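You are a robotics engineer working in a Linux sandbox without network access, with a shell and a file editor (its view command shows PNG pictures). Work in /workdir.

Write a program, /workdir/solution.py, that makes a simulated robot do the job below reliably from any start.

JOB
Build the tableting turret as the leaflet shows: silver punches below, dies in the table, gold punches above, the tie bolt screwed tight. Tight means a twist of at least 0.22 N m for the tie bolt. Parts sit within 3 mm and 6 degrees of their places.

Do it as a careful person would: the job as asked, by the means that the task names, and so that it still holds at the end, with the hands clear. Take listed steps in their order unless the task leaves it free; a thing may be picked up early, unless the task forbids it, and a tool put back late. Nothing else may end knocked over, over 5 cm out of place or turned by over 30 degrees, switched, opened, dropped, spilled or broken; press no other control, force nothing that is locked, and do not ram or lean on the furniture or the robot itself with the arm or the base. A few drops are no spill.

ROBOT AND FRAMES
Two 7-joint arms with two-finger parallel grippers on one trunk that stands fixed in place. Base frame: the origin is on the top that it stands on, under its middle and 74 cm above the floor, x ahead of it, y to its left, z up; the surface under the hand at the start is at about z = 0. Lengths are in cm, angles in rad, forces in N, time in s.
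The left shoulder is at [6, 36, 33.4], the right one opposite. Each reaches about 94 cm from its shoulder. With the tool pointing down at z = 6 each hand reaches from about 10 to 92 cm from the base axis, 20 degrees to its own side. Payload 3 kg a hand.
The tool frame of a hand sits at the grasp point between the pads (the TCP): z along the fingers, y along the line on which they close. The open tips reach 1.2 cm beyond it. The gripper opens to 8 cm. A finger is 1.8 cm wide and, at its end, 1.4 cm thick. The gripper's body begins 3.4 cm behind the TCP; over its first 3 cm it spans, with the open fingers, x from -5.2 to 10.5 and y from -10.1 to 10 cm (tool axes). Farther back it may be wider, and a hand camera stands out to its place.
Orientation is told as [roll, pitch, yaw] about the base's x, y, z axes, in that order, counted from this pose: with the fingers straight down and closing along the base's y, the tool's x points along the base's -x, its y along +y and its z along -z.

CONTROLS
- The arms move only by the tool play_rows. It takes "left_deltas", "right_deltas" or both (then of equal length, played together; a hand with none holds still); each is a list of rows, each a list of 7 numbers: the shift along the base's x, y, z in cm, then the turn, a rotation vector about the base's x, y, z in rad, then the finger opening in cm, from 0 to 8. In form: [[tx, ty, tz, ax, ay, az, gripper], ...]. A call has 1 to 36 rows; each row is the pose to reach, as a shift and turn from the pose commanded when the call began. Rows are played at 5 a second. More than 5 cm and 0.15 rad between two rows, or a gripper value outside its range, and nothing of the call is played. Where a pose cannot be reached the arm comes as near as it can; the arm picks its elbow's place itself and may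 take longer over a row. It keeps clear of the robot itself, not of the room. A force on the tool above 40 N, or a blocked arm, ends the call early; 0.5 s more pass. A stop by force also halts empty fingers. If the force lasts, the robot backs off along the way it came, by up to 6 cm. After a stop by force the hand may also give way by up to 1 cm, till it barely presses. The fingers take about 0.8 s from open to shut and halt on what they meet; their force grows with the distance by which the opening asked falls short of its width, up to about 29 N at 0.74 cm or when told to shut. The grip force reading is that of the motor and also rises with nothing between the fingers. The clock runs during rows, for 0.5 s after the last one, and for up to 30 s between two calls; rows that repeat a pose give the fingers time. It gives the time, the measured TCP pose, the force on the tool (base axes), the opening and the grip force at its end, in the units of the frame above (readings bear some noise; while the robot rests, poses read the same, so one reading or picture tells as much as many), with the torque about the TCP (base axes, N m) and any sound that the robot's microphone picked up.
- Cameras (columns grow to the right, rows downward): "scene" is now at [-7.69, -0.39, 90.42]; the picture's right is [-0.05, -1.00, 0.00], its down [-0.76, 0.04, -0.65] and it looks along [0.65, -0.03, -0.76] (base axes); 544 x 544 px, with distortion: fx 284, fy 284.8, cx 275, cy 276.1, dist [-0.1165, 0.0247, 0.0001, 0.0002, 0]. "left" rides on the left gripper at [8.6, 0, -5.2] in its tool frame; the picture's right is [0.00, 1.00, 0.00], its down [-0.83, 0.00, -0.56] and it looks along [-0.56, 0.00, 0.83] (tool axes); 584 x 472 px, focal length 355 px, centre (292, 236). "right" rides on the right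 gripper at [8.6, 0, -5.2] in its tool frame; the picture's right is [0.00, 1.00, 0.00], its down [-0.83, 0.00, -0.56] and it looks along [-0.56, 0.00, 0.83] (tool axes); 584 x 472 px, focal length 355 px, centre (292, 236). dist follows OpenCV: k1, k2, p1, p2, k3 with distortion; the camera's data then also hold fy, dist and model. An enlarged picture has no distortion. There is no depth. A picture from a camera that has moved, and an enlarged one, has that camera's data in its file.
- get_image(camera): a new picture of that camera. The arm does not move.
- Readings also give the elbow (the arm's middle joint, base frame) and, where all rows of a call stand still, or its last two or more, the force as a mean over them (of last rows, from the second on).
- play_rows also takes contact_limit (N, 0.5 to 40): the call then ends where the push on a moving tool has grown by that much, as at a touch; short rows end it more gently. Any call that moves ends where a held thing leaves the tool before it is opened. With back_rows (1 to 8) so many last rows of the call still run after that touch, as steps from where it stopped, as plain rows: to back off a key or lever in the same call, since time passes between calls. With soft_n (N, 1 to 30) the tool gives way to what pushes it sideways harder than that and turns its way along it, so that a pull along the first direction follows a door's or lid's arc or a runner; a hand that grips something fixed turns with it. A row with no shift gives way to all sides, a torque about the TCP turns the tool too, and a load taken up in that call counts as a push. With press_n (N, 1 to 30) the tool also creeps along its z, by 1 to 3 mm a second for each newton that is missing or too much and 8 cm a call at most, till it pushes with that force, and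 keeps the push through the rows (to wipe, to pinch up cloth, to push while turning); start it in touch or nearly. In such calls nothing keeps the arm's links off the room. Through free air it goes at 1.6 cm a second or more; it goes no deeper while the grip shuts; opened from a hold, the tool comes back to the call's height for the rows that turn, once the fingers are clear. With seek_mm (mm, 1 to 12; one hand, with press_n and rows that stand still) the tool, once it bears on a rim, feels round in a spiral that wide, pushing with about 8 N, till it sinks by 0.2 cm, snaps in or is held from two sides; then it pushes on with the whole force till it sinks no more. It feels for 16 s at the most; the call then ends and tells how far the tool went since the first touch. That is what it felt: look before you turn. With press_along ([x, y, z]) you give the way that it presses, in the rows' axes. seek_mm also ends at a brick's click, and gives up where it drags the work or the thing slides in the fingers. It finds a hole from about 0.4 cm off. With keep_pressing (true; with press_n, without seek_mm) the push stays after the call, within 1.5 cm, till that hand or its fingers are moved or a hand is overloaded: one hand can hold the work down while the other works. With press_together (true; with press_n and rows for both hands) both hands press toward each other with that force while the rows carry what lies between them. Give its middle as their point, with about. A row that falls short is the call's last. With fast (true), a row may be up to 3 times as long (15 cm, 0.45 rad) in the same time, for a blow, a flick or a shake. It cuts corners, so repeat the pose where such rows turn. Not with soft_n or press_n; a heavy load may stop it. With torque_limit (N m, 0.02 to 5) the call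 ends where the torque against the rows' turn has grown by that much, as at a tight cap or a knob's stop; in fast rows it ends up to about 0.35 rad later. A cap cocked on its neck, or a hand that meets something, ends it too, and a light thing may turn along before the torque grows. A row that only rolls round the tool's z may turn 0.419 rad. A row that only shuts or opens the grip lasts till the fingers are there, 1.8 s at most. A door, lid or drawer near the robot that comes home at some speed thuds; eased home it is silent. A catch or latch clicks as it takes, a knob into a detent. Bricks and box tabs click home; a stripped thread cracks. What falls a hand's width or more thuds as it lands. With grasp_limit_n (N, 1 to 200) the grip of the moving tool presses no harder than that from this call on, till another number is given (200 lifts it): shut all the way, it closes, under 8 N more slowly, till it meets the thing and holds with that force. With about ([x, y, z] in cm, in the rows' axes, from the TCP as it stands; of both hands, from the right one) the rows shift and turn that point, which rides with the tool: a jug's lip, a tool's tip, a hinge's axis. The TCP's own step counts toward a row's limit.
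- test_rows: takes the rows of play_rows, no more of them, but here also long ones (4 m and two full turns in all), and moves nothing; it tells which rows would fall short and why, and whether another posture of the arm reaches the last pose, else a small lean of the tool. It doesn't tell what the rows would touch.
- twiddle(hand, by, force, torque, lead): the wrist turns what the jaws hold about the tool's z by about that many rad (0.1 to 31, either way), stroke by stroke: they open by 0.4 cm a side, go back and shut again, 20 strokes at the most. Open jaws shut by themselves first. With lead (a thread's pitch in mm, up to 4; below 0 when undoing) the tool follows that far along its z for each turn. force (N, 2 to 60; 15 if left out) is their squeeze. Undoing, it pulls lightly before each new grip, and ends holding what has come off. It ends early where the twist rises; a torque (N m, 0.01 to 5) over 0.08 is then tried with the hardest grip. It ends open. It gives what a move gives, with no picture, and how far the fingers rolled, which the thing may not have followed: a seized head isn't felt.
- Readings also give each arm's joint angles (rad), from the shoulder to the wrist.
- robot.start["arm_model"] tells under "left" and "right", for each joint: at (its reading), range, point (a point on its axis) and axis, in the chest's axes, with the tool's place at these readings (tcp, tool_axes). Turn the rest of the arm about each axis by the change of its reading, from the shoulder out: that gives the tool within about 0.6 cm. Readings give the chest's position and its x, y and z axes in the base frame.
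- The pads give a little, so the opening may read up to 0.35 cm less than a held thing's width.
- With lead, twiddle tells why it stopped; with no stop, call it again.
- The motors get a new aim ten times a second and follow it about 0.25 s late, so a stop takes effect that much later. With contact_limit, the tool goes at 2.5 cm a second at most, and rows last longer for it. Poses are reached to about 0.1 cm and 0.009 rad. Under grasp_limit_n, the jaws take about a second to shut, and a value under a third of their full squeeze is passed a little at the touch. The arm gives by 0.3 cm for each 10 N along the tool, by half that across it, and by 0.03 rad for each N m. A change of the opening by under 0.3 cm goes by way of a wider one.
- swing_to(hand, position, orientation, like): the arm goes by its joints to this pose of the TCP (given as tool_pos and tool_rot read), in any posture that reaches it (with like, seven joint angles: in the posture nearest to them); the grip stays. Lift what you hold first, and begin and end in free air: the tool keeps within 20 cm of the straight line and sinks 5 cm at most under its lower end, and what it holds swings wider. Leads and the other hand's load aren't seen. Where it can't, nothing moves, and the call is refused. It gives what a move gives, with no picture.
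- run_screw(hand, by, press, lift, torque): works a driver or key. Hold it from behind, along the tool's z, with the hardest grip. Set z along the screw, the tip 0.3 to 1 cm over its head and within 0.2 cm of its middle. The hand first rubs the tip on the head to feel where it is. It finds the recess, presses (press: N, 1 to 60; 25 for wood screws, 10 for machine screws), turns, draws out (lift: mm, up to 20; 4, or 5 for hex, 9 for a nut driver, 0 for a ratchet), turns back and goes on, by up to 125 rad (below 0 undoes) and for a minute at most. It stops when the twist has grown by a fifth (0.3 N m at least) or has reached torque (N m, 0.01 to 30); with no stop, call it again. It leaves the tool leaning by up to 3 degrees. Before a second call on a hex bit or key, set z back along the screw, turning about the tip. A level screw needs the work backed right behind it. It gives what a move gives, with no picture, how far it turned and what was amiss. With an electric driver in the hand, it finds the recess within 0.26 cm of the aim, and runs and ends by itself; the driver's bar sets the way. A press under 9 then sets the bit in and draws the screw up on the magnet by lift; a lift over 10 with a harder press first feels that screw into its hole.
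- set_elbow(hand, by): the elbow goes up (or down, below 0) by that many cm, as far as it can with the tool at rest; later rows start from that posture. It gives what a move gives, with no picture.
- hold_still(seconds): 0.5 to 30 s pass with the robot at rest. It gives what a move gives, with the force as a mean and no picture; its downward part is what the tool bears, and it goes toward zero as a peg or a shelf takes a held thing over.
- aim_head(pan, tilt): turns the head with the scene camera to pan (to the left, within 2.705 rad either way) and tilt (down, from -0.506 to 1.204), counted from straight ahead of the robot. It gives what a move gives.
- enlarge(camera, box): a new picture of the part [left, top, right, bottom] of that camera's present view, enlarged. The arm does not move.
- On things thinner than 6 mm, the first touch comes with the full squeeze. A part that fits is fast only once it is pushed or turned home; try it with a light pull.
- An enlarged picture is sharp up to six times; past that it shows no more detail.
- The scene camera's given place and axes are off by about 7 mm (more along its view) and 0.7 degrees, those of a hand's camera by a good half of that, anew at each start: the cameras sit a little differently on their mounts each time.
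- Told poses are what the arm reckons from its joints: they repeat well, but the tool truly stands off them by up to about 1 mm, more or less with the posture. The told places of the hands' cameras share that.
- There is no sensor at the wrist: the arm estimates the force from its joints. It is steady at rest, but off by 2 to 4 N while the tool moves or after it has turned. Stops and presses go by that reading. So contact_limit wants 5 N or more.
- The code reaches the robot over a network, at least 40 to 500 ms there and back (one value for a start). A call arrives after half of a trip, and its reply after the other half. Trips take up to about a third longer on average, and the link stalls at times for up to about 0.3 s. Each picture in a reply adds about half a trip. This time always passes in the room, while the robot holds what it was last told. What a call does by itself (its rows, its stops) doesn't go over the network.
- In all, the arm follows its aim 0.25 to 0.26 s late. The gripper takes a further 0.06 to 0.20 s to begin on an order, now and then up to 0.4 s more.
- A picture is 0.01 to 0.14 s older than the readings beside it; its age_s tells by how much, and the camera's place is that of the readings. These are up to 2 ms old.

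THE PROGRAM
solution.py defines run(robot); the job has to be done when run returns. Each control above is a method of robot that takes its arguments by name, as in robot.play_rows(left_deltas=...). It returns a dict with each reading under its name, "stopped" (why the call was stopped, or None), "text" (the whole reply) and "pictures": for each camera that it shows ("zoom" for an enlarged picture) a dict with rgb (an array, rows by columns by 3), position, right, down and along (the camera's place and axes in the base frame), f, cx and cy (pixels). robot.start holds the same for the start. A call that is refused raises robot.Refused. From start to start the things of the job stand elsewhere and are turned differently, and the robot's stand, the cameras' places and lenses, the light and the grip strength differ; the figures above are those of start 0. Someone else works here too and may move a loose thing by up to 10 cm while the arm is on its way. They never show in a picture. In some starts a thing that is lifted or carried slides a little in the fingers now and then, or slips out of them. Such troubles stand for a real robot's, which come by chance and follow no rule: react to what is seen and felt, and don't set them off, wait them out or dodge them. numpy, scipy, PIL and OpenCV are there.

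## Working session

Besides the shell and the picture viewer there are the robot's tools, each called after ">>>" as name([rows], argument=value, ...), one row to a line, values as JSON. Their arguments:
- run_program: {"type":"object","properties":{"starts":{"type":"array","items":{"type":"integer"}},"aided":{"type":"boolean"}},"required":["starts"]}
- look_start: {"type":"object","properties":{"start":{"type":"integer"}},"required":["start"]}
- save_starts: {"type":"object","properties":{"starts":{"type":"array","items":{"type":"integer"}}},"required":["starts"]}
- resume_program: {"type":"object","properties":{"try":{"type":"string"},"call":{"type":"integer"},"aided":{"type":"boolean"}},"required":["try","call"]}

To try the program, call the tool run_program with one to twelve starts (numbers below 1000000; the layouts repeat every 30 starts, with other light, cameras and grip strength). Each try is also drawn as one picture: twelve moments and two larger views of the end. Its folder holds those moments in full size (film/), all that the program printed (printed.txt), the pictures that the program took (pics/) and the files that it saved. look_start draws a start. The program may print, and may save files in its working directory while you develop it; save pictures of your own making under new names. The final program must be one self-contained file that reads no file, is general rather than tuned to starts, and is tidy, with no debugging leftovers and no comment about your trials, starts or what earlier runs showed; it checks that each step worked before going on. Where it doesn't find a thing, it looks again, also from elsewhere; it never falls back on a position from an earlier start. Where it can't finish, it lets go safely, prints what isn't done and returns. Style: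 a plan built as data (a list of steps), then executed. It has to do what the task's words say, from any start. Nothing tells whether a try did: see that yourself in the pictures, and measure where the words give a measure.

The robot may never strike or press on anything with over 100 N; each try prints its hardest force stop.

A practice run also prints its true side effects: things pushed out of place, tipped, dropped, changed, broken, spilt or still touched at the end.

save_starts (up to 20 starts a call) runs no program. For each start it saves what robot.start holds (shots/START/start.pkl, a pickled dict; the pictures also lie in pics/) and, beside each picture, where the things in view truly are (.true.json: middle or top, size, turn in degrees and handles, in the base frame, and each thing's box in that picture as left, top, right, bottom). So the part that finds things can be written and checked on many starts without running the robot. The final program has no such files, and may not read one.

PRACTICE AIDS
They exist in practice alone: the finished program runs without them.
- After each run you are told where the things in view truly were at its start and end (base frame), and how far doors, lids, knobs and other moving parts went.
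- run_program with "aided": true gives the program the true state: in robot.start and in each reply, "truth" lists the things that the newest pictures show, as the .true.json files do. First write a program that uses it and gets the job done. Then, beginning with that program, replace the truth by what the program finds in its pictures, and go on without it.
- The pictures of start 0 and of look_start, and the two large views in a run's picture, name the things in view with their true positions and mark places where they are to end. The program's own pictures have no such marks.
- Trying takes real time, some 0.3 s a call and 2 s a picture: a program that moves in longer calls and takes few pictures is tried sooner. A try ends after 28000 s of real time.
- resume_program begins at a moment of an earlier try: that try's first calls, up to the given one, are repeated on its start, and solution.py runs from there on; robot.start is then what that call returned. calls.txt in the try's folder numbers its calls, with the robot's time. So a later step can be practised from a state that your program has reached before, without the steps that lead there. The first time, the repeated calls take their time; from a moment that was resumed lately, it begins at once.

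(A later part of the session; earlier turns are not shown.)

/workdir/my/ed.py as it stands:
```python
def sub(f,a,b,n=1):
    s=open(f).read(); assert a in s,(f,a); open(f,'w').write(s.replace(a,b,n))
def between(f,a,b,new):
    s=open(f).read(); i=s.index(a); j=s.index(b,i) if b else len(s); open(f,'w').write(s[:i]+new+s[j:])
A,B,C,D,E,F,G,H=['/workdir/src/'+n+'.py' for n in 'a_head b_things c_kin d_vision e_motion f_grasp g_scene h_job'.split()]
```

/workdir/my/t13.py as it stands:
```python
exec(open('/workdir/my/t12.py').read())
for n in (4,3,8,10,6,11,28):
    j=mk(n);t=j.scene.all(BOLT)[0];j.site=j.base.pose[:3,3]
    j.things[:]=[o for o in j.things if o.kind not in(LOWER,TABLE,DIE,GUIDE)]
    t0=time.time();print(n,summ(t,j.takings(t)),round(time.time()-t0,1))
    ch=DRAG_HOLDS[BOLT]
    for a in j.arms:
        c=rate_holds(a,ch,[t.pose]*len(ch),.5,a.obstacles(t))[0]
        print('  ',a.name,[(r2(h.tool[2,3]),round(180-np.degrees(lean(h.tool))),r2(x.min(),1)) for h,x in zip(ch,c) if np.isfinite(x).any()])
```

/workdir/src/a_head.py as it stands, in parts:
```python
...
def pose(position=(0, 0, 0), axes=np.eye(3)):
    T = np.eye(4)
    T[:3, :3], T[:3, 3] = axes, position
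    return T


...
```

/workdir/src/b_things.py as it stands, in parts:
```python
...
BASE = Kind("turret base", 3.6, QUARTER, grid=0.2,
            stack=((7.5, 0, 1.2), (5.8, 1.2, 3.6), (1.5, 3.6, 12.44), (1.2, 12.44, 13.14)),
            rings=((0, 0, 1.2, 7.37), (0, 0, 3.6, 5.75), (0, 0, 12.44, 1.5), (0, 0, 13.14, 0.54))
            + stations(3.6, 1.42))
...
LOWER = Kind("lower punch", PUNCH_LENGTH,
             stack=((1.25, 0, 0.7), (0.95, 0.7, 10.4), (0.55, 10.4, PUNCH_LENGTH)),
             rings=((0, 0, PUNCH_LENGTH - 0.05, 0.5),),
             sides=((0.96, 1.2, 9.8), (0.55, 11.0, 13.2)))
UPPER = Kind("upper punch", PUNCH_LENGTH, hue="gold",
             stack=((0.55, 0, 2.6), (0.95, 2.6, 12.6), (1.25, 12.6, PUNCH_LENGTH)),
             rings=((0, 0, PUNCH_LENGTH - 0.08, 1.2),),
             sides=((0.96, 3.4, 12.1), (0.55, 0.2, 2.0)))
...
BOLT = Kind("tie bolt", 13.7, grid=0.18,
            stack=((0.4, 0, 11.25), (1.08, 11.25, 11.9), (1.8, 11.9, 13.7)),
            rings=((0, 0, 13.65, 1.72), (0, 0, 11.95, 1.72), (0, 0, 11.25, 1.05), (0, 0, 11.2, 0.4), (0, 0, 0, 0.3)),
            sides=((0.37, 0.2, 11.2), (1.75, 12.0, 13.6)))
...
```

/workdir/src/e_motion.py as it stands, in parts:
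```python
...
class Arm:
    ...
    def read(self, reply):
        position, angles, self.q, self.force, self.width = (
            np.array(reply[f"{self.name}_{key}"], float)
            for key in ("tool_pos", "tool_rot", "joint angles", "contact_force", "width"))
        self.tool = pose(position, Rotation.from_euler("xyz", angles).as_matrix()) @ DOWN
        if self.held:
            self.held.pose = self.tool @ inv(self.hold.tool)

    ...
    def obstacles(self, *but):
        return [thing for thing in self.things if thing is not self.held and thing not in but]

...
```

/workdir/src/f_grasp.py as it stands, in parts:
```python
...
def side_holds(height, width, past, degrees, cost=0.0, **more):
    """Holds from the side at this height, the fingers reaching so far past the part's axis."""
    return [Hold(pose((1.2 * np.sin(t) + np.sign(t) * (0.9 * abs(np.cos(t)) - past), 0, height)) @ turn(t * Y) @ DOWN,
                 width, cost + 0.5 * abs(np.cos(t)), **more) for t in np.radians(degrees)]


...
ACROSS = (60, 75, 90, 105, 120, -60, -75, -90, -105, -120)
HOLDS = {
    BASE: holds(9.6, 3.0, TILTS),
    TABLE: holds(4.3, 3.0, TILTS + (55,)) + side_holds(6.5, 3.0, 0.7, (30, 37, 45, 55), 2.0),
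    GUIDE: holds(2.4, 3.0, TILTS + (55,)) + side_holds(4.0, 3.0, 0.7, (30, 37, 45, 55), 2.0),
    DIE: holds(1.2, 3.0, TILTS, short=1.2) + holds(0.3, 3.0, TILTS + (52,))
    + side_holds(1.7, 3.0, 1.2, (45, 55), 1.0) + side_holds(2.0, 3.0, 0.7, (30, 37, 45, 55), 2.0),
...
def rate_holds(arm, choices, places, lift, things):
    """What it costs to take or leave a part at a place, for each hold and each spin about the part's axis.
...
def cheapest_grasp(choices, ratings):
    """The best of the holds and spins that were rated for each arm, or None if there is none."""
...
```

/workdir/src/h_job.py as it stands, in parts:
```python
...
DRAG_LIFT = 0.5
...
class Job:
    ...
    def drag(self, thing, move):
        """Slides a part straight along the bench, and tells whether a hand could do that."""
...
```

View /workdir/my/m.png

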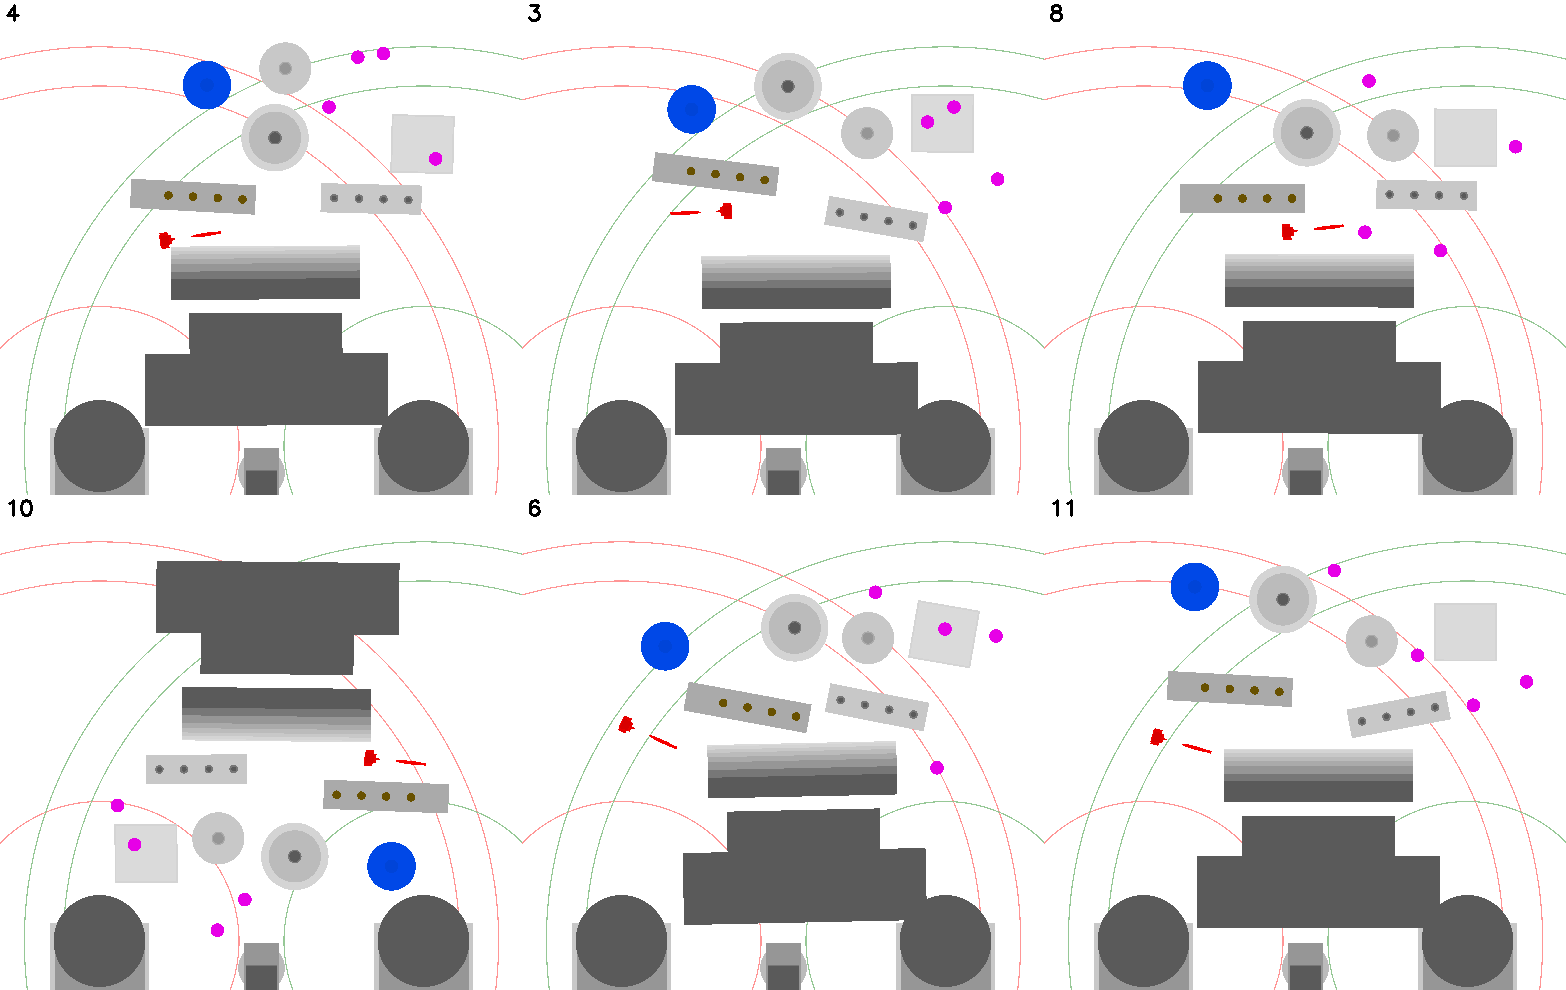

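```bash
cd /workdir; export OMP_NUM_THREADS=1 OPENBLAS_NUM_THREADS=1; python - <<'EOF'
exec(open('my/ed.py').read())
between(F,"DRAG_HOLDS = {","def rate_holds",'''GRIPS = {LOWER: ((0.4, 2.5), (2.2, 1.9), (4.5, 1.9), (7, 1.9), (9.4, 1.9), (12.4, 1.1)),       # height, width
         UPPER: ((0.9, 1.1), (3.8, 1.9), (6.3, 1.9), (8.8, 1.9), (11, 1.9), (12.9, 2.5)),
         BOLT: ((1.2, 0.8), (2.6, 0.8), (4.5, 0.8), (7, 0.8), (9.6, 0.8), (12.6, 3.5), (13.3, 3.5))}
DRAG_HOLDS = {kind: [hold for height, width in grips for hold in side_holds(
    height, width, 0.25 + 0.15 * width, ACROSS + (45, 135, -45, -135), 0.1 * abs(height - 8))]
    for kind, grips in GRIPS.items()}
DRAG_HOLDS[BASE] = HOLDS[BASE]


''')
between(H,"    def drag(self, thing, move):","        grasp = cheapest_grasp(choices",'''    def drag(self, thing, move):
        """Slides a part straight along the bench, and tells whether a hand could do that."""
        def rate(arm, choices, share):
            places = [pose(share * move) @ thing.pose] * len(choices)
            return rate_holds(arm, choices, places, DRAG_LIFT, arm.obstacles(thing))

        usable = np.any([np.isfinite(rate(arm, DRAG_HOLDS[thing.kind], 0)[0]) for arm in self.arms], axis=(0, 2))
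        choices, ratings = [hold for hold, use in zip(DRAG_HOLDS[thing.kind], usable) if use], {}
        for arm in self.arms if choices else []:
            costs, postures = map(np.array, zip(*[rate(arm, choices, share) for share in np.linspace(0, 1, 5)]))
            costs[:, np.abs(np.diff(postures[..., 1, :], axis=0)).max((0, 3)) > 0.7] = np.inf
            ratings[arm] = costs.max(0) + [[hold.cost] for hold in choices], postures[0]
''')
EOF
python my/t13.py | cut -c1-300 | head -12; (python my/rehearse.py 4 3 14 20 6 0 1 2 5 7 9 11 12 13 15 > /tmp/r1.txt 2>&1 &) ; (python my/rehearse.py 27 8 10 21 24 23 25 26 28 29 16 17 19 22 > /tmp/r2.txt 2>&1 &); sleep 420; cat /tmp/r1.txt /tmp/r2.txt | cut -c1-290
```

```text
4 {'l': [], 'r': []} 0.0
   left [(13.3, 60, 1.1), (13.3, 60, 1.1), (13.3, 45, 0.8)]
   right []
3 {'l': [], 'r': []} 0.0
   left [(4.5, 120, 0.8)]
   right []
8 {'l': [], 'r': []} 0.0
   left [(4.5, 105, 0.6)]
   right [(4.5, 105, 0.7), (4.5, 120, 0.6)]
10 {'l': [], 'r': []} 0.1
   left []
   right []
== 4 The turret is built.
    ['drag [-2.0, -0.5]', 'drag [-3.0, 16.0]'] 226 calls 90 s tbL0(0.7) tbL45(2.0) lpL15(1.0) lpL15(0.8) lpL15(0.9) lpR0(0.9) dtR55(5.3) rdR0(1.2) rdR15(1.5) rdR45(3.4) rdR45(3.3) pgL15(1.9) tbL75(1.5) upR15(1.1) upR0(0.5) upR0(0.8) upR0(0.7)
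== 3 The turret is built.
    ['drag [-11.5, -3.5]', 'drag [-6.0, 16.0]'] 223 calls 93 s tbL30(1.5) tbL120(1.6) lpL15(1.1) lpL0(0.4) lpL15(0.8) lpL15(0.8) dtR0(0.9) rdR0(1.1) rdR0(1.1) rdR0(1.2) rdR0(1.1) pgL15(1.5) tbL75(2.0) upR15(1.1) upR0(0.4) upR15(1.2) upR0(0.5)
== 14 The turret is built.
    ['drag [3.0, 0.0]'] 231 calls 74 s tbL0(1.0) lpL15(1.1) lpL15(1.4) lpL15(1.6) lpL15(1.6) dtR15(1.8) rdL0(1.8) rdL15(2.2) rdL15(2.5) rdL55(6.0) rdR15(2.5) pgL0(1.8) tbL75(3.2) upL0(0.8) upL0(0.7) upL15(1.3) upL15(1.4)
== 20 The turret is built.
    ['drag [-12.5, -5.5]'] 230 calls 42 s dtR0(1.2) rdR15(1.3) tbR30(1.0) lpR0(0.6) lpR0(0.7) lpR0(0.6) lpR0(0.6) dtR0(0.9) rdR0(0.9) rdR0(1.0) rdR0(1.1) rdR15(1.6) pgL15(1.4) tbL75(3.0) upR15(1.1) upR0(0.5) upR0(0.7) upR0(0.5)
== 6 The turret is built.
    ['drag [-3.0, -1.5]'] 204 calls 35 s tbR0(0.7) lpR0(0.7) lpR0(0.7) lpR0(0.7) lpR0(0.7) dtR0(0.3) rdR0(1.0) rdR0(1.1) rdR15(1.3) rdR30(1.8) pgL0(1.3) tbL75(1.4) upR15(1.1) upR0(0.4) upR0(0.7) upR0(0.6)
== 27 fit the tie bolt: no tie bolt can be taken to its seat
fit the tie bolt: no tie bolt can be taken to its seat
Not done: fit the tie bolt; screw the tie bolt tight; fit upper punch 1 of 4; fit upper punch 2 of 4; fit upper punch 3 of 4; fit upper punch 4 of 4
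    ['drag [-2.0, -0.5]', 'drag [0.0, -6.0]'] 147 calls 96 s tbR0(0.7) tbR105(1.3) lpR0(0.6) lpR0(0.7) lpR0(0.6) lpR0(0.6) dtR45(5.0) rdR0(1.1) rdR15(1.4) rdR15(1.5) rdR15(1.4) pgL30(2.4)
== 8 fit the tie bolt: no tie bolt can be taken to its seat
fit the tie bolt: no tie bolt can be taken to its seat
Not done: fit the tie bolt; screw the tie bolt tight; fit upper punch 1 of 4; fit upper punch 2 of 4; fit upper punch 3 of 4; fit upper punch 4 of 4
    ['drag [-3.5, -2.5]'] 138 calls 73 s tbL0(0.7) lpL15(0.7) lpL15(0.8) lpR0(0.9) lpR0(0.6) dtR0(0.3) rdR0(1.1) rdR15(1.5) rdR15(1.6) rdR30(2.4) pgL15(1.5)
== 10 fit the tie bolt: no tie bolt can be taken to its seat
fit the tie bolt: no tie bolt can be taken to its seat
Not done: fit the tie bolt; screw the tie bolt tight; fit upper punch 1 of 4; fit upper punch 2 of 4; fit upper punch 3 of 4; fit upper punch 4 of 4
    [] 136 calls 157 s lpL0(0.8) lpL0(0.6) lpL0(0.8) lpL0(0.9) dtL15(1.0) rdL0(1.9) rdL15(2.2) rdR30(2.4) rdR30(2.8) pgL15(2.5)
== 21 The turret is built.
    ['drag [-2.5, -5.0]'] 207 calls 36 s tbR0(0.8) lpR0(0.7) lpR0(0.7) lpR0(0.6) lpR0(0.6) dtR0(0.3) rdR0(1.4) rdR15(1.5) rdR15(1.5) rdR45(3.0) pgL15(1.7) tbL75(1.3) upR15(1.1) upR0(0.5) upR0(0.6) upR0(0.6)
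== 24 The turret is built.
    [] 216 calls 52 s lpR0(0.9) lpR0(0.9) lpR0(0.8) lpR0(1.0) dtR15(1.0) rdR15(2.0) rdL30(2.4) rdR15(2.9) rdL30(8.4) pgL0(1.3) tbR75(3.1) upR0(0.6) upR0(0.7) upR0(1.0) upR0(1.2)
```

```bash
cd /workdir && cat /tmp/r1.txt /tmp/r2.txt; ps aux | grep python | head; wc -l src/*.py my/*.py
```

```text
== 4 The turret is built.
    ['drag [-2.0, -0.5]', 'drag [-3.0, 16.0]'] 226 calls 90 s tbL0(0.7) tbL45(2.0) lpL15(1.0) lpL15(0.8) lpL15(0.9) lpR0(0.9) dtR55(5.3) rdR0(1.2) rdR15(1.5) rdR45(3.4) rdR45(3.3) pgL15(1.9) tbL75(1.5) upR15(1.1) upR0(0.5) upR0(0.8) upR0(0.7)
== 3 The turret is built.
    ['drag [-11.5, -3.5]', 'drag [-6.0, 16.0]'] 223 calls 93 s tbL30(1.5) tbL120(1.6) lpL15(1.1) lpL0(0.4) lpL15(0.8) lpL15(0.8) dtR0(0.9) rdR0(1.1) rdR0(1.1) rdR0(1.2) rdR0(1.1) pgL15(1.5) tbL75(2.0) upR15(1.1) upR0(0.4) upR15(1.2) upR0(0.5)
== 14 The turret is built.
    ['drag [3.0, 0.0]'] 231 calls 74 s tbL0(1.0) lpL15(1.1) lpL15(1.4) lpL15(1.6) lpL15(1.6) dtR15(1.8) rdL0(1.8) rdL15(2.2) rdL15(2.5) rdL55(6.0) rdR15(2.5) pgL0(1.8) tbL75(3.2) upL0(0.8) upL0(0.7) upL15(1.3) upL15(1.4)
== 20 The turret is built.
    ['drag [-12.5, -5.5]'] 230 calls 42 s dtR0(1.2) rdR15(1.3) tbR30(1.0) lpR0(0.6) lpR0(0.7) lpR0(0.6) lpR0(0.6) dtR0(0.9) rdR0(0.9) rdR0(1.0) rdR0(1.1) rdR15(1.6) pgL15(1.4) tbL75(3.0) upR15(1.1) upR0(0.5) upR0(0.7) upR0(0.5)
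== 6 The turret is built.
    ['drag [-3.0, -1.5]'] 204 calls 35 s tbR0(0.7) lpR0(0.7) lpR0(0.7) lpR0(0.7) lpR0(0.7) dtR0(0.3) rdR0(1.0) rdR0(1.1) rdR15(1.3) rdR30(1.8) pgL0(1.3) tbL75(1.4) upR15(1.1) upR0(0.4) upR0(0.7) upR0(0.6)
== 27 fit the tie bolt: no tie bolt can be taken to its seat
fit the tie bolt: no tie bolt can be taken to its seat
Not done: fit the tie bolt; screw the tie bolt tight; fit upper punch 1 of 4; fit upper punch 2 of 4; fit upper punch 3 of 4; fit upper punch 4 of 4
    ['drag [-2.0, -0.5]', 'drag [0.0, -6.0]'] 147 calls 96 s tbR0(0.7) tbR105(1.3) lpR0(0.6) lpR0(0.7) lpR0(0.6) lpR0(0.6) dtR45(5.0) rdR0(1.1) rdR15(1.4) rdR15(1.5) rdR15(1.4) pgL30(2.4)
== 8 fit the tie bolt: no tie bolt can be taken to its seat
fit the tie bolt: no tie bolt can be taken to its seat
Not done: fit the tie bolt; screw the tie bolt tight; fit upper punch 1 of 4; fit upper punch 2 of 4; fit upper punch 3 of 4; fit upper punch 4 of 4
    ['drag [-3.5, -2.5]'] 138 calls 73 s tbL0(0.7) lpL15(0.7) lpL15(0.8) lpR0(0.9) lpR0(0.6) dtR0(0.3) rdR0(1.1) rdR15(1.5) rdR15(1.6) rdR30(2.4) pgL15(1.5)
== 10 fit the tie bolt: no tie bolt can be taken to its seat
fit the tie bolt: no tie bolt can be taken to its seat
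Not done: fit the tie bolt; screw the tie bolt tight; fit upper punch 1 of 4; fit upper punch 2 of 4; fit upper punch 3 of 4; fit upper punch 4 of 4
    [] 136 calls 157 s lpL0(0.8) lpL0(0.6) lpL0(0.8) lpL0(0.9) dtL15(1.0) rdL0(1.9) rdL15(2.2) rdR30(2.4) rdR30(2.8) pgL15(2.5)
== 21 The turret is built.
    ['drag [-2.5, -5.0]'] 207 calls 36 s tbR0(0.8) lpR0(0.7) lpR0(0.7) lpR0(0.6) lpR0(0.6) dtR0(0.3) rdR0(1.4) rdR15(1.5) rdR15(1.5) rdR45(3.0) pgL15(1.7) tbL75(1.3) upR15(1.1) upR0(0.5) upR0(0.6) upR0(0.6)
== 24 The turret is built.
    [] 216 calls 52 s lpR0(0.9) lpR0(0.9) lpR0(0.8) lpR0(1.0) dtR15(1.0) rdR15(2.0) rdL30(2.4) rdR15(2.9) rdL30(8.4) pgL0(1.3) tbR75(3.1) upR0(0.6) upR0(0.7) upR0(1.0) upR0(1.2)
agent     4213  0.0  0.0   4320  2640 ?        S    04:22   0:00 grep python
    92 src/a_head.py
   187 src/b_things.py
   108 src/c_kin.py
   295 src/d_vision.py
   235 src/e_motion.py
   129 src/f_grasp.py
   240 src/g_scene.py
   385 src/h_job.py
     7 my/dev.py
   104 my/e1.py
    21 my/e2.py
   104 my/e3.py
    78 my/e4.py
    14 my/e5.py
    29 my/e6.py
     5 my/ed.py
    65 my/geo.py
    13 my/k.py
    37 my/load.py
     6 my/mkres.py
    26 my/mock.py
    14 my/mont.py
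    44 my/rehearse.py
    15 my/replay.py
     1 my/res.py
    30 my/spy.py
    19 my/survey.py
    14 my/t1.py
    12 my/t10.py
    26 my/t11.py
    18 my/t12.py
     9 my/t13.py
    17 my/t14.py
    24 my/t2.py
    19 my/t3.py
    32 my/t4.py
    12 my/t5.py
    21 my/t6.py
    14 my/t7.py
    15 my/t8.py
     5 my/t9.py
    12 my/top.py
    45 my/xlib.py
  2598 total
```

```bash
cd /workdir && cat src/a_head.py src/b_things.py src/c_kin.py
```

```text
"""Builds the tableting turret: lower punches, die table, dies, guide, tie bolt, upper punches.

Lengths are in cm and angles in rad. A pose is a 4 x 4 matrix in the base frame. A part's own
frame stands at the middle of its underside, with z up as it sits in the finished turret.
"""
from contextlib import suppress
from dataclasses import dataclass, replace

import cv2
import numpy as np
from scipy import fft, ndimage
from scipy.sparse import csgraph
from scipy.spatial.transform import Rotation

X, Y, Z = np.eye(3)
QUARTER = np.pi / 2
BENCH = np.array([[-5.0, -56.0], [104.0, 56.0]])        # the part of the bench that the hands can reach


class Trouble(Exception):
    """A step did not work out and may be tried again."""


# ---------------------------------------------------------------- poses

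def unit(v):
    return v / np.maximum(np.linalg.norm(v, axis=-1, keepdims=True), 1e-12)


def pose(position=(0, 0, 0), axes=np.eye(3)):
    T = np.eye(4)
    T[:3, :3], T[:3, 3] = axes, position
    return T


def turn(rotvec):
    return pose(axes=Rotation.from_rotvec(rotvec).as_matrix())


def shifts(way, first, last, step):
    return np.array([pose(length * way) for length in np.arange(first, last + 1e-6, step)])


def rotvec(T):
    return Rotation.from_matrix(T[:3, :3]).as_rotvec()


def apply(T, points):
    """Points (n x 3) carried by one pose or by a stack of poses."""
    return np.asarray(points, float) @ np.swapaxes(T[..., :3, :3], -1, -2) + T[..., None, :3, 3]


def heading(T):
    return np.arctan2(T[1, 0], T[0, 0])


def roll_pitch_yaw(T):
    level = turn(-heading(T) * Z) @ T
    return [float(a) for a in (np.arctan2(-level[1, 2], level[1, 1]), np.arctan2(-level[2, 0], level[0, 0]), heading(T))]


def lean(T):
    return np.arccos(np.clip(T[2, 2], -1, 1))


def wrap(angle, period=2 * np.pi):
    return (angle + period / 2) % period - period / 2


def around(count):
    return np.arange(count) * 2 * np.pi / count


def cheapest(spots, costs, spacing, count):
    """The indices of the cheapest spots that lie at least so far apart."""
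    chosen, costs = [], costs.copy()
    while len(chosen) < count and np.isfinite(costs.min()):
        chosen.append(costs.argmin())
        costs[norm(spots - spots[chosen[-1]], axis=1) < spacing] = np.inf
    return chosen


def spots_in(area, step):
    xs, ys = (np.arange(low, high + 1e-6, step) for low, high in np.transpose(area))
    return np.array([(x, y, 0) for x in xs for y in ys])


inv = np.linalg.inv
norm = np.linalg.norm
DOWN = pose(axes=np.diag([-1.0, 1.0, -1.0]))


# ---------------------------------------------------------------- the things of the job

PITCH_RADIUS = 3.8          # the four stations stand on this circle
RACK_PITCH = 5.5
PUNCH_LENGTH = 13.34
SLOT_FLOOR, TRAY_FLOOR = 0.8, 0.4
STATIONS = [PITCH_RADIUS * np.array([np.cos(a), np.sin(a), 0]) for a in around(4)]


@dataclass(eq=False)
class Kind:
    """The shape of a thing, and the edges by which it is found."""
    name: str
    face: float                 # height of the face that shows best from above
    period: float = 0.0         # turn about z after which it looks the same; 0 if it is round
    stack: tuple = ()           # round sections: radius, bottom, top
    boxes: tuple = ()           # square sections: pose, half sizes
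    rings: tuple = ()           # round edges: x, y, z, radius
    corners: tuple = ()         # a closed run of straight edges
    sides: tuple = ()           # round sections whose outline shows
    hue: str = "grey"
    grid: float = 0.14          # cell size for searching

    def __post_init__(self):
        points, ways = [np.empty((0, 3))], [np.empty((0, 3))]
        for x, y, z, radius in self.rings:
            a = around(int(20 + 10 * radius))
            points.append(np.c_[x + radius * np.cos(a), y + radius * np.sin(a), z + 0 * a])
            ways.append(np.c_[-np.sin(a), np.cos(a), 0 * a])
        for a, b in zip(self.corners, np.roll(self.corners, -1, axis=0)):
            points.append(np.linspace(a, b, int(norm(b - a) * 2.5))[1:-1])
            ways.append(unit(b - a) + 0 * points[-1])
        self.points, self.ways = np.vstack(points), np.vstack(ways)
        self.height = self.stack[-1][2] if self.stack else self.face
        self.radius = max([r for r, _, _ in self.stack] + [norm(T[:3, 3]) + norm(half) for T, half in self.boxes])
        self.size = np.hypot(self.radius, self.height / 2)
        self.balls = np.array([ball for section in self.stack for ball in fill(*section)]).reshape(-1, 4)


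def fill(radius, bottom, top):
    """Balls (x, y, z, radius) that stand for a round section."""
    r = min(radius, (top - bottom) / 2)
    return [((radius - r) * np.cos(a), (radius - r) * np.sin(a), z, r)
            for z in np.linspace(bottom + r, top - r, int(np.ceil((top - bottom - 2 * r) / 1.3 + 0.99)))
            for a in around(1 if r == radius else int(4 + 2 * radius))]


def stations(z, radius):
    return tuple((x, y, z, radius) for x, y, _ in STATIONS)


def block(name, length, width, height, floor=None, **more):
    """A square block; given the height of a floor, a tray with a rim."""
    half = np.array([length, width, height]) / 2
    corners = [(x * half[0], y * half[1], height) for x, y in ((1, 1), (-1, 1), (-1, -1), (1, -1))]
    boxes = [(pose(), np.r_[half[:2], floor or height])]
    for way in (X, -X, Y, -Y) if floor else ():
        boxes.append((pose((half - 0.2) * way + half * Z), np.where(way, 0.2, half)))
    return Kind(name, height, boxes=tuple(boxes), corners=corners, grid=0.3, **more)


BASE = Kind("turret base", 3.6, QUARTER, grid=0.2,
            stack=((7.5, 0, 1.2), (5.8, 1.2, 3.6), (1.5, 3.6, 12.44), (1.2, 12.44, 13.14)),
            rings=((0, 0, 1.2, 7.37), (0, 0, 3.6, 5.75), (0, 0, 12.44, 1.5), (0, 0, 13.14, 0.54))
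            + stations(3.6, 1.42))
TABLE = Kind("die table", 3.0, QUARTER, grid=0.2,
             stack=((5.8, 0, 3.0), (1.5, 3.0, 7.0), (1.2, 7.0, 7.7)),
             rings=((0, 0, 3.0, 5.75), (0, 0, 7.0, 1.46), (0, 0, 7.65, 0.49)) + stations(3.0, 1.6))
GUIDE = Kind("punch guide", 2.2, QUARTER, hue="blue", grid=0.2,
             stack=((5.4, 0, 2.2), (1.5, 2.2, 4.4)),
             rings=((0, 0, 2.2, 5.36), (0, 0, 4.4, 1.46), (0, 0, 4.35, 0.48)) + stations(2.15, 1.05))
LOWER = Kind("lower punch", PUNCH_LENGTH,
             stack=((1.25, 0, 0.7), (0.95, 0.7, 10.4), (0.55, 10.4, PUNCH_LENGTH)),
             rings=((0, 0, PUNCH_LENGTH - 0.05, 0.5),),
             sides=((0.96, 1.2, 9.8), (0.55, 11.0, 13.2)))
UPPER = Kind("upper punch", PUNCH_LENGTH, hue="gold",
             stack=((0.55, 0, 2.6), (0.95, 2.6, 12.6), (1.25, 12.6, PUNCH_LENGTH)),
             rings=((0, 0, PUNCH_LENGTH - 0.08, 1.2),),
             sides=((0.96, 3.4, 12.1), (0.55, 0.2, 2.0)))
DIE = Kind("ring die", 2.22, grid=0.12,
           stack=((1.51, 0, 2.22),), rings=((0, 0, 2.22, 1.46), (0, 0, 2.22, 0.57)), sides=((1.51, 0.2, 2.0),))
BOLT = Kind("tie bolt", 13.7, grid=0.18,
            stack=((0.4, 0, 11.25), (1.08, 11.25, 11.9), (1.8, 11.9, 13.7)),
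            rings=((0, 0, 13.65, 1.72), (0, 0, 11.95, 1.72), (0, 0, 11.25, 1.05), (0, 0, 11.2, 0.4), (0, 0, 0, 0.3)),
            sides=((0.37, 0.2, 11.2), (1.75, 12.0, 13.6)))
PLATES, RODS = (BASE, TABLE, GUIDE), (LOWER, UPPER, BOLT)
LOWER_SLOTS = (np.arange(4) - 1.5) * RACK_PITCH
UPPER_SLOTS = (np.arange(4) - 2) * RACK_PITCH
LOWER_RACK = block("lower punch block", 22.4, 6.5, 3.0, period=np.pi,
                   rings=tuple((x, 0, 3.0, 1.42) for x in LOWER_SLOTS))
UPPER_RACK = block("upper punch block", 27.8, 6.5, 5.35, period=2 * np.pi, hue="grey or gold",
                   rings=tuple((x, 0, 5.35, 1.08) for x in UPPER_SLOTS) + ((2 * RACK_PITCH, 0, 5.35, 0.52),))
TRAY = block("tray", 14.0, 13.0, 1.0, TRAY_FLOOR, period=np.pi, hue="blue")
LEAFLET = Kind("leaflet", 0.0, 2 * np.pi, grid=0.5,
               corners=((-21, 0, 0), (21, 0, 0), (21, 15, 26.4), (-21, 15, 26.4)),
               boxes=((pose((0, 9.24, 12.21)) @ turn(1.054 * X), np.array([21, 15.2, 2])),))
BEHIND_LEAFLET = Kind("what the leaflet hides", 0.0, boxes=((pose((0, 20, 12)), np.array([17, 5, 12])),
                                                            (pose((0, 32, 13)), np.array([27, 8, 13]))))
UNSEEN = Kind("what has not been seen yet", 0.0, boxes=((pose((62, 0, -20)), np.array([46, 56, 20])),))
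POLE = Kind("head pole", 0.0, stack=((5.2, 0, 5),),
            boxes=((pose((-4, 0, 7)), np.array([9.5, 3.8, 3])),
                   (pose((-5, 0, 50)) @ turn(-0.056 * Y), np.array([3.4, 3.4, 48]))))
PEDESTAL = Kind("arm pedestal", 0.0, stack=((10.2, 0, 14), (9, 14, 39)),
                boxes=((pose((-5, 0, 0)), np.array([9, 11, 3])), (pose((-6, 0, 5)), np.array([8, 10, 5]))))


@dataclass(eq=False)
class Place:
    """Where a part may rest: in a hole of a host, or on the bench."""
    offset: np.ndarray
    host: object = None         # the turret base or a rack
    depth: float = 0.0          # how far the part goes in

    @property
    def pose(self):
        return self.host.pose @ self.offset if self.host else self.offset


@dataclass(eq=False)
class Thing:
    kind: Kind
    pose: np.ndarray
    place: Place = None         # the hole that it sits in
    support: float = 0.0        # how well the last pictures bore it out, up to 1

    @property
    def host(self):
        return self.place and self.place.host

    @property
    def middle(self):
        return apply(self.pose, [self.kind.height / 2 * Z])[0]

    @property
    def upright(self):
        return lean(self.pose) < 0.25

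    def edges(self, eye):
        """Points on the edges and outline that may show from the eye, and the edges' directions."""
        points, ways = [self.kind.points], [self.kind.ways]
        to_eye = apply(inv(self.pose), [eye])[0] * [1, 1, 0]
        for radius, bottom, top in self.kind.sides:
            share = radius / max(norm(to_eye), 1e-6)
            if share < 0.5:
                heights = np.linspace(bottom, top, int(4 + 4 * (top - bottom)))[:, None] * Z
                for side in np.array([-1, 1]) * np.sqrt(1 - share ** 2):
                    points.append(heights + radius * (share * unit(to_eye) + side * np.cross(Z, unit(to_eye))))
                    ways.append(Z + 0 * heights)
        return apply(self.pose, np.vstack(points)), np.vstack(ways) @ self.pose[:3, :3].T

    def hides(self, points, eye, grow):
        """Which points lie behind this thing, grown by so much, as seen from the eye."""
        back = inv(self.pose)
        hidden = np.zeros(len(points), bool)
        start = apply(back, points)
        way = apply(back, [eye]) - start + 1e-9
        a, b = (way[:, :2] ** 2).sum(1), (start[:, :2] * way[:, :2]).sum(1)
        for radius, bottom, top in self.kind.stack:
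            root = np.sqrt(np.maximum(0, b * b - a * ((start[:, :2] ** 2).sum(1) - (radius + grow) ** 2)))
            ends = (np.array([[bottom - grow], [top + grow]]) - start[:, 2]) / way[:, 2]
            leaves = np.minimum((-b + root) / a, ends.max(0)).clip(None, 1)
            hidden |= np.maximum((-b - root) / a, ends.min(0)).clip(0) < leaves
        for place, half in self.kind.boxes:
            start = apply(inv(place) @ back, points)
            way = apply(inv(place) @ back, [eye]) - start + 1e-9
            ends = (np.array([-half - grow, half + grow])[:, None] - start) / way
            hidden |= ends.min(0).max(1).clip(0) < ends.max(0).min(1).clip(None, 1)
        return hidden

    def distance(self, points):
        """Signed distance of points from the thing's surface."""
        local = apply(inv(self.pose), points)
        away = np.hypot(local[..., 0], local[..., 1])
        outs = [np.stack([away - r, np.abs(local[..., 2] - (a + b) / 2) - (b - a) / 2], -1)
                for r, a, b in self.kind.stack]
        outs += [np.abs(apply(inv(place), local)) - half for place, half in self.kind.boxes]
        return np.min([norm(out.clip(0), axis=-1) + out.max(-1).clip(None, 0) for out in outs], axis=0)


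def lying(kind):
    """The pose in which a rod or a die rests on its side, its middle over the origin."""
    rims = np.array([(radius, z) for radius, bottom, top in kind.stack for z in (bottom, top)])
    slopes = np.linspace(-0.2, 0.2, 401)[:, None]
    heights = (rims[:, 0] * np.cos(slopes) - (rims[:, 1] - kind.height / 2) * np.sin(slopes)).max(1)
    return pose(heights.min() * Z) @ turn((QUARTER - slopes[heights.argmin(), 0]) * Y) @ pose(-kind.height / 2 * Z)


# ---------------------------------------------------------------- the arm's geometry

# Balls (link, x, y, z, radius) that fill the right arm at zero joint angles, from its shoulder.
ARM_BALLS = np.array([
    (0, 0, -7, 0, 6), (0, 0, -3, -7, 6), (0, 0, 0, -14, 5.7),
    (1, 0, 7, 0, 6), (1, 0, 3, 7, 6), (1, 0, 0, 13, 5.8), (1, 0, 0, 17.5, 5.7),
    (2, 0, 0, 22, 5.7), (2, 3.5, 2.5, 27, 6.2), (2, 8.25, 6, 31.6, 5.5), (2, 8.25, 2, 31.6, 5.7),
    (3, 8.25, -6, 31.6, 5.5), (3, 8.25, -2, 31.6, 5.7), (3, 3.5, -2.5, 36.5, 6.2), (3, 0, 0, 42, 5.7),
    (4, 0, 0, 46.5, 5.7), (4, 0, 2.5, 51, 5.2), (4, 0, 6.5, 56, 4), (4, 0, 8, 61, 4),
    (4, 0, 8.5, 66, 4.4), (4, 0, 8, 70, 5), (4, 0, 4, 70, 5),
    (5, 0, 0, 70, 5), (5, -4.5, 0, 69, 5.5), (5, -8.8, 0, 66.2, 4.8), (5, -8.8, 0, 71, 4.8)])
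OUTER = 8                   # the balls from this one on stand clear of the arm's own pedestal

# Balls (x, y, z, radius) in the tool frame: the gripper's body, its camera and the flange.
HAND_BALLS = np.array(
    [(x, y, -4.4, 1.0) for x in (-1.3, 0, 1.3) for y in np.linspace(-9.2, 9.2, 15)]
    + [(x, y, -7.2, 2.2) for x in (-1.0, 1.0) for y in np.linspace(-8.2, 8.2, 8)]
    + [(0, y, -9.6, 2.8) for y in (-7.4, -4, 4, 7.4)]
    + [(x, y, z, 1.0) for x, z in ((7.6, -5.8), (9.6, -4.8), (8.8, -7.8), (10.8, -6.6)) for y in (-1.4, 1.4)]
    + [(5, 0, -9, 1.5), (7.5, 0, -8.5, 1.5), (-4, 0, -7, 1.3), (-4.5, 0, -9.5, 1.6)]
    + [(0, 0, -11.5, 4.6), (0, 0, -15.5, 4.7), (-6.2, 0, -12.8, 2.8)])


def finger_balls(opening):
    """Balls that fill both fingers at this opening."""
    one = ([(x, y, z, 0.35) for x in (-0.55, 0.55) for y in (0.35, 1.05) for z in (0.85, 0.1, -0.65)]
           + [(x, y, z, 0.6) for x in (-0.45, 0.45) for y, z in ((1.4, -1.6), (2.0, -2.7))])
    return np.array([(x, side * (y + opening / 2), z, r) for x, y, z, r in one for side in (-1, 1)])


class Kinematics:
    """Forward and inverse kinematics of one arm, for many postures at once."""

    def __init__(self, model, chest):
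        self.at = np.array(model["at"])
        self.low, self.high = np.array(model["range"]).T + [[0.05], [-0.05]]
        self.low[3], self.high[3] = 0.56, 2.94  # the elbow neither flips nor folds shut
        self.axis = unit(np.array(model["axis"]))
        self.point = np.array(model["point"]) + chest
        self.shoulder = self.point[0]
        self.side = np.sign(self.shoulder[1])
        axes = Rotation.from_matrix(np.array(model["tool_axes"]).T).as_matrix()
        self.tcp = pose(np.array(model["tcp"]) + chest, axes)
        self.skew = np.cross(np.eye(3), self.axis[:, None])
        self.link = ARM_BALLS[:, 0].astype(int)
        upright = ARM_BALLS[:, 1:4] * [1, -self.side, 1] + self.shoulder
        self.centres = apply(inv(self.chain(np.zeros((1, 7)))[0, self.link]), upright[:, None])

    def chain(self, q):
        """How each link has moved since the model's readings: postures x 7 x 4 x 4."""
        angle = (q - self.at)[..., None, None]
        R = np.eye(3) + np.sin(angle) * self.skew + (1 - np.cos(angle)) * (self.skew @ self.skew)
        T = np.zeros(R.shape[:2] + (4, 4))
        T[..., :3, :3], T[..., 3, 3] = R, 1
        T[..., :3, 3] = self.point - (R @ self.point[..., None])[..., 0]
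        for i in range(1, 7):
            T[:, i] = T[:, i - 1] @ T[:, i]
        return T

    def tool(self, q):
        return self.chain(q)[:, 6] @ self.tcp

    def balls(self, q):
        return apply(self.chain(q)[:, self.link], self.centres)[:, :, 0]

    def swivel(self, q):
        return np.arcsin(np.clip(-self.side * self.chain(q[None])[0, 3, 2, :3] @ self.axis[3], -1, 1))

    def strain(self, q):
        """A cost for postures near the ends of the joints' ranges."""
        return (np.exp((self.low - q) / 0.15) + np.exp((q - self.high) / 0.15)).sum(-1) + 0.1 * np.abs(q[..., 4])

    def solve(self, goals, swivel=0.0, like=None):
        """Postures for these tool poses with the elbow swung outward by swivel, and which of them hold."""
        goals = np.asarray(goals).reshape(-1, 4, 4)
        swivel = np.broadcast_to(swivel, len(goals))
        if like is None:
            q = np.tile([0, 0.2, 0, 1.9, 0, 1.0, 0], (len(goals), 1))
            way = goals[:, :3, 3] - 20 * goals[:, :3, 2] - self.shoulder
            q[:, 0] = np.arctan2(way[:, 1], way[:, 0]) * self.axis[0, 2]
        else:
            q = np.array(np.broadcast_to(like, (len(goals), 7)))
        busy = np.arange(len(goals))
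        for _ in range(30):
            T = self.chain(q[busy])
            tool = T[:, 6] @ self.tcp
            axes = (T[:, :6, :3, :3] @ self.axis[:6, :, None])[..., 0]
            arms = tool[:, None, :3, 3] - apply(T[:, :6], self.point[:6, None])[:, :, 0]
            miss = np.hstack([(goals[busy, :3, 3] - tool[:, :3, 3]) / 30, goals[busy, :3, 2] - tool[:, :3, 2],
                              (-self.side * np.sin(swivel[busy]) - axes[:, 3, 2])[:, None]])
            tip = np.cross(axes, axes[:, 3:4])[..., 2:] * (np.arange(6) < 3)[:, None]
            J = np.concatenate([np.cross(axes, arms) / 30, np.cross(axes, tool[:, None, :3, 2]), tip], axis=2)
            step = np.linalg.solve(J @ J.transpose(0, 2, 1) + 3e-4 * np.eye(6), J @ miss[..., None])[..., 0]
            step /= np.maximum(1, np.abs(step).max(axis=1, keepdims=True) / 0.4)
            q[busy, :6] = np.clip(q[busy, :6] + step, self.low[:6], self.high[:6])
            busy = busy[norm(miss, axis=1) > 5e-4]
            if not len(busy):
                break
        T = self.chain(q)
        have, want = (T[:, 6] @ self.tcp)[:, :3, 0], goals[:, :3, 0]
        roll = np.arctan2((np.cross(have, want) * (T[:, 6, :3, :3] @ self.axis[6])).sum(1), (have * want).sum(1))
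        middle = (self.low[6] + self.high[6]) / 2
        q[:, 6] = middle + wrap(q[:, 6] + roll - middle)
        ok = (q[:, 6] > self.low[6]) & (q[:, 6] < self.high[6])
        ok[busy] = False
        return q, ok
```

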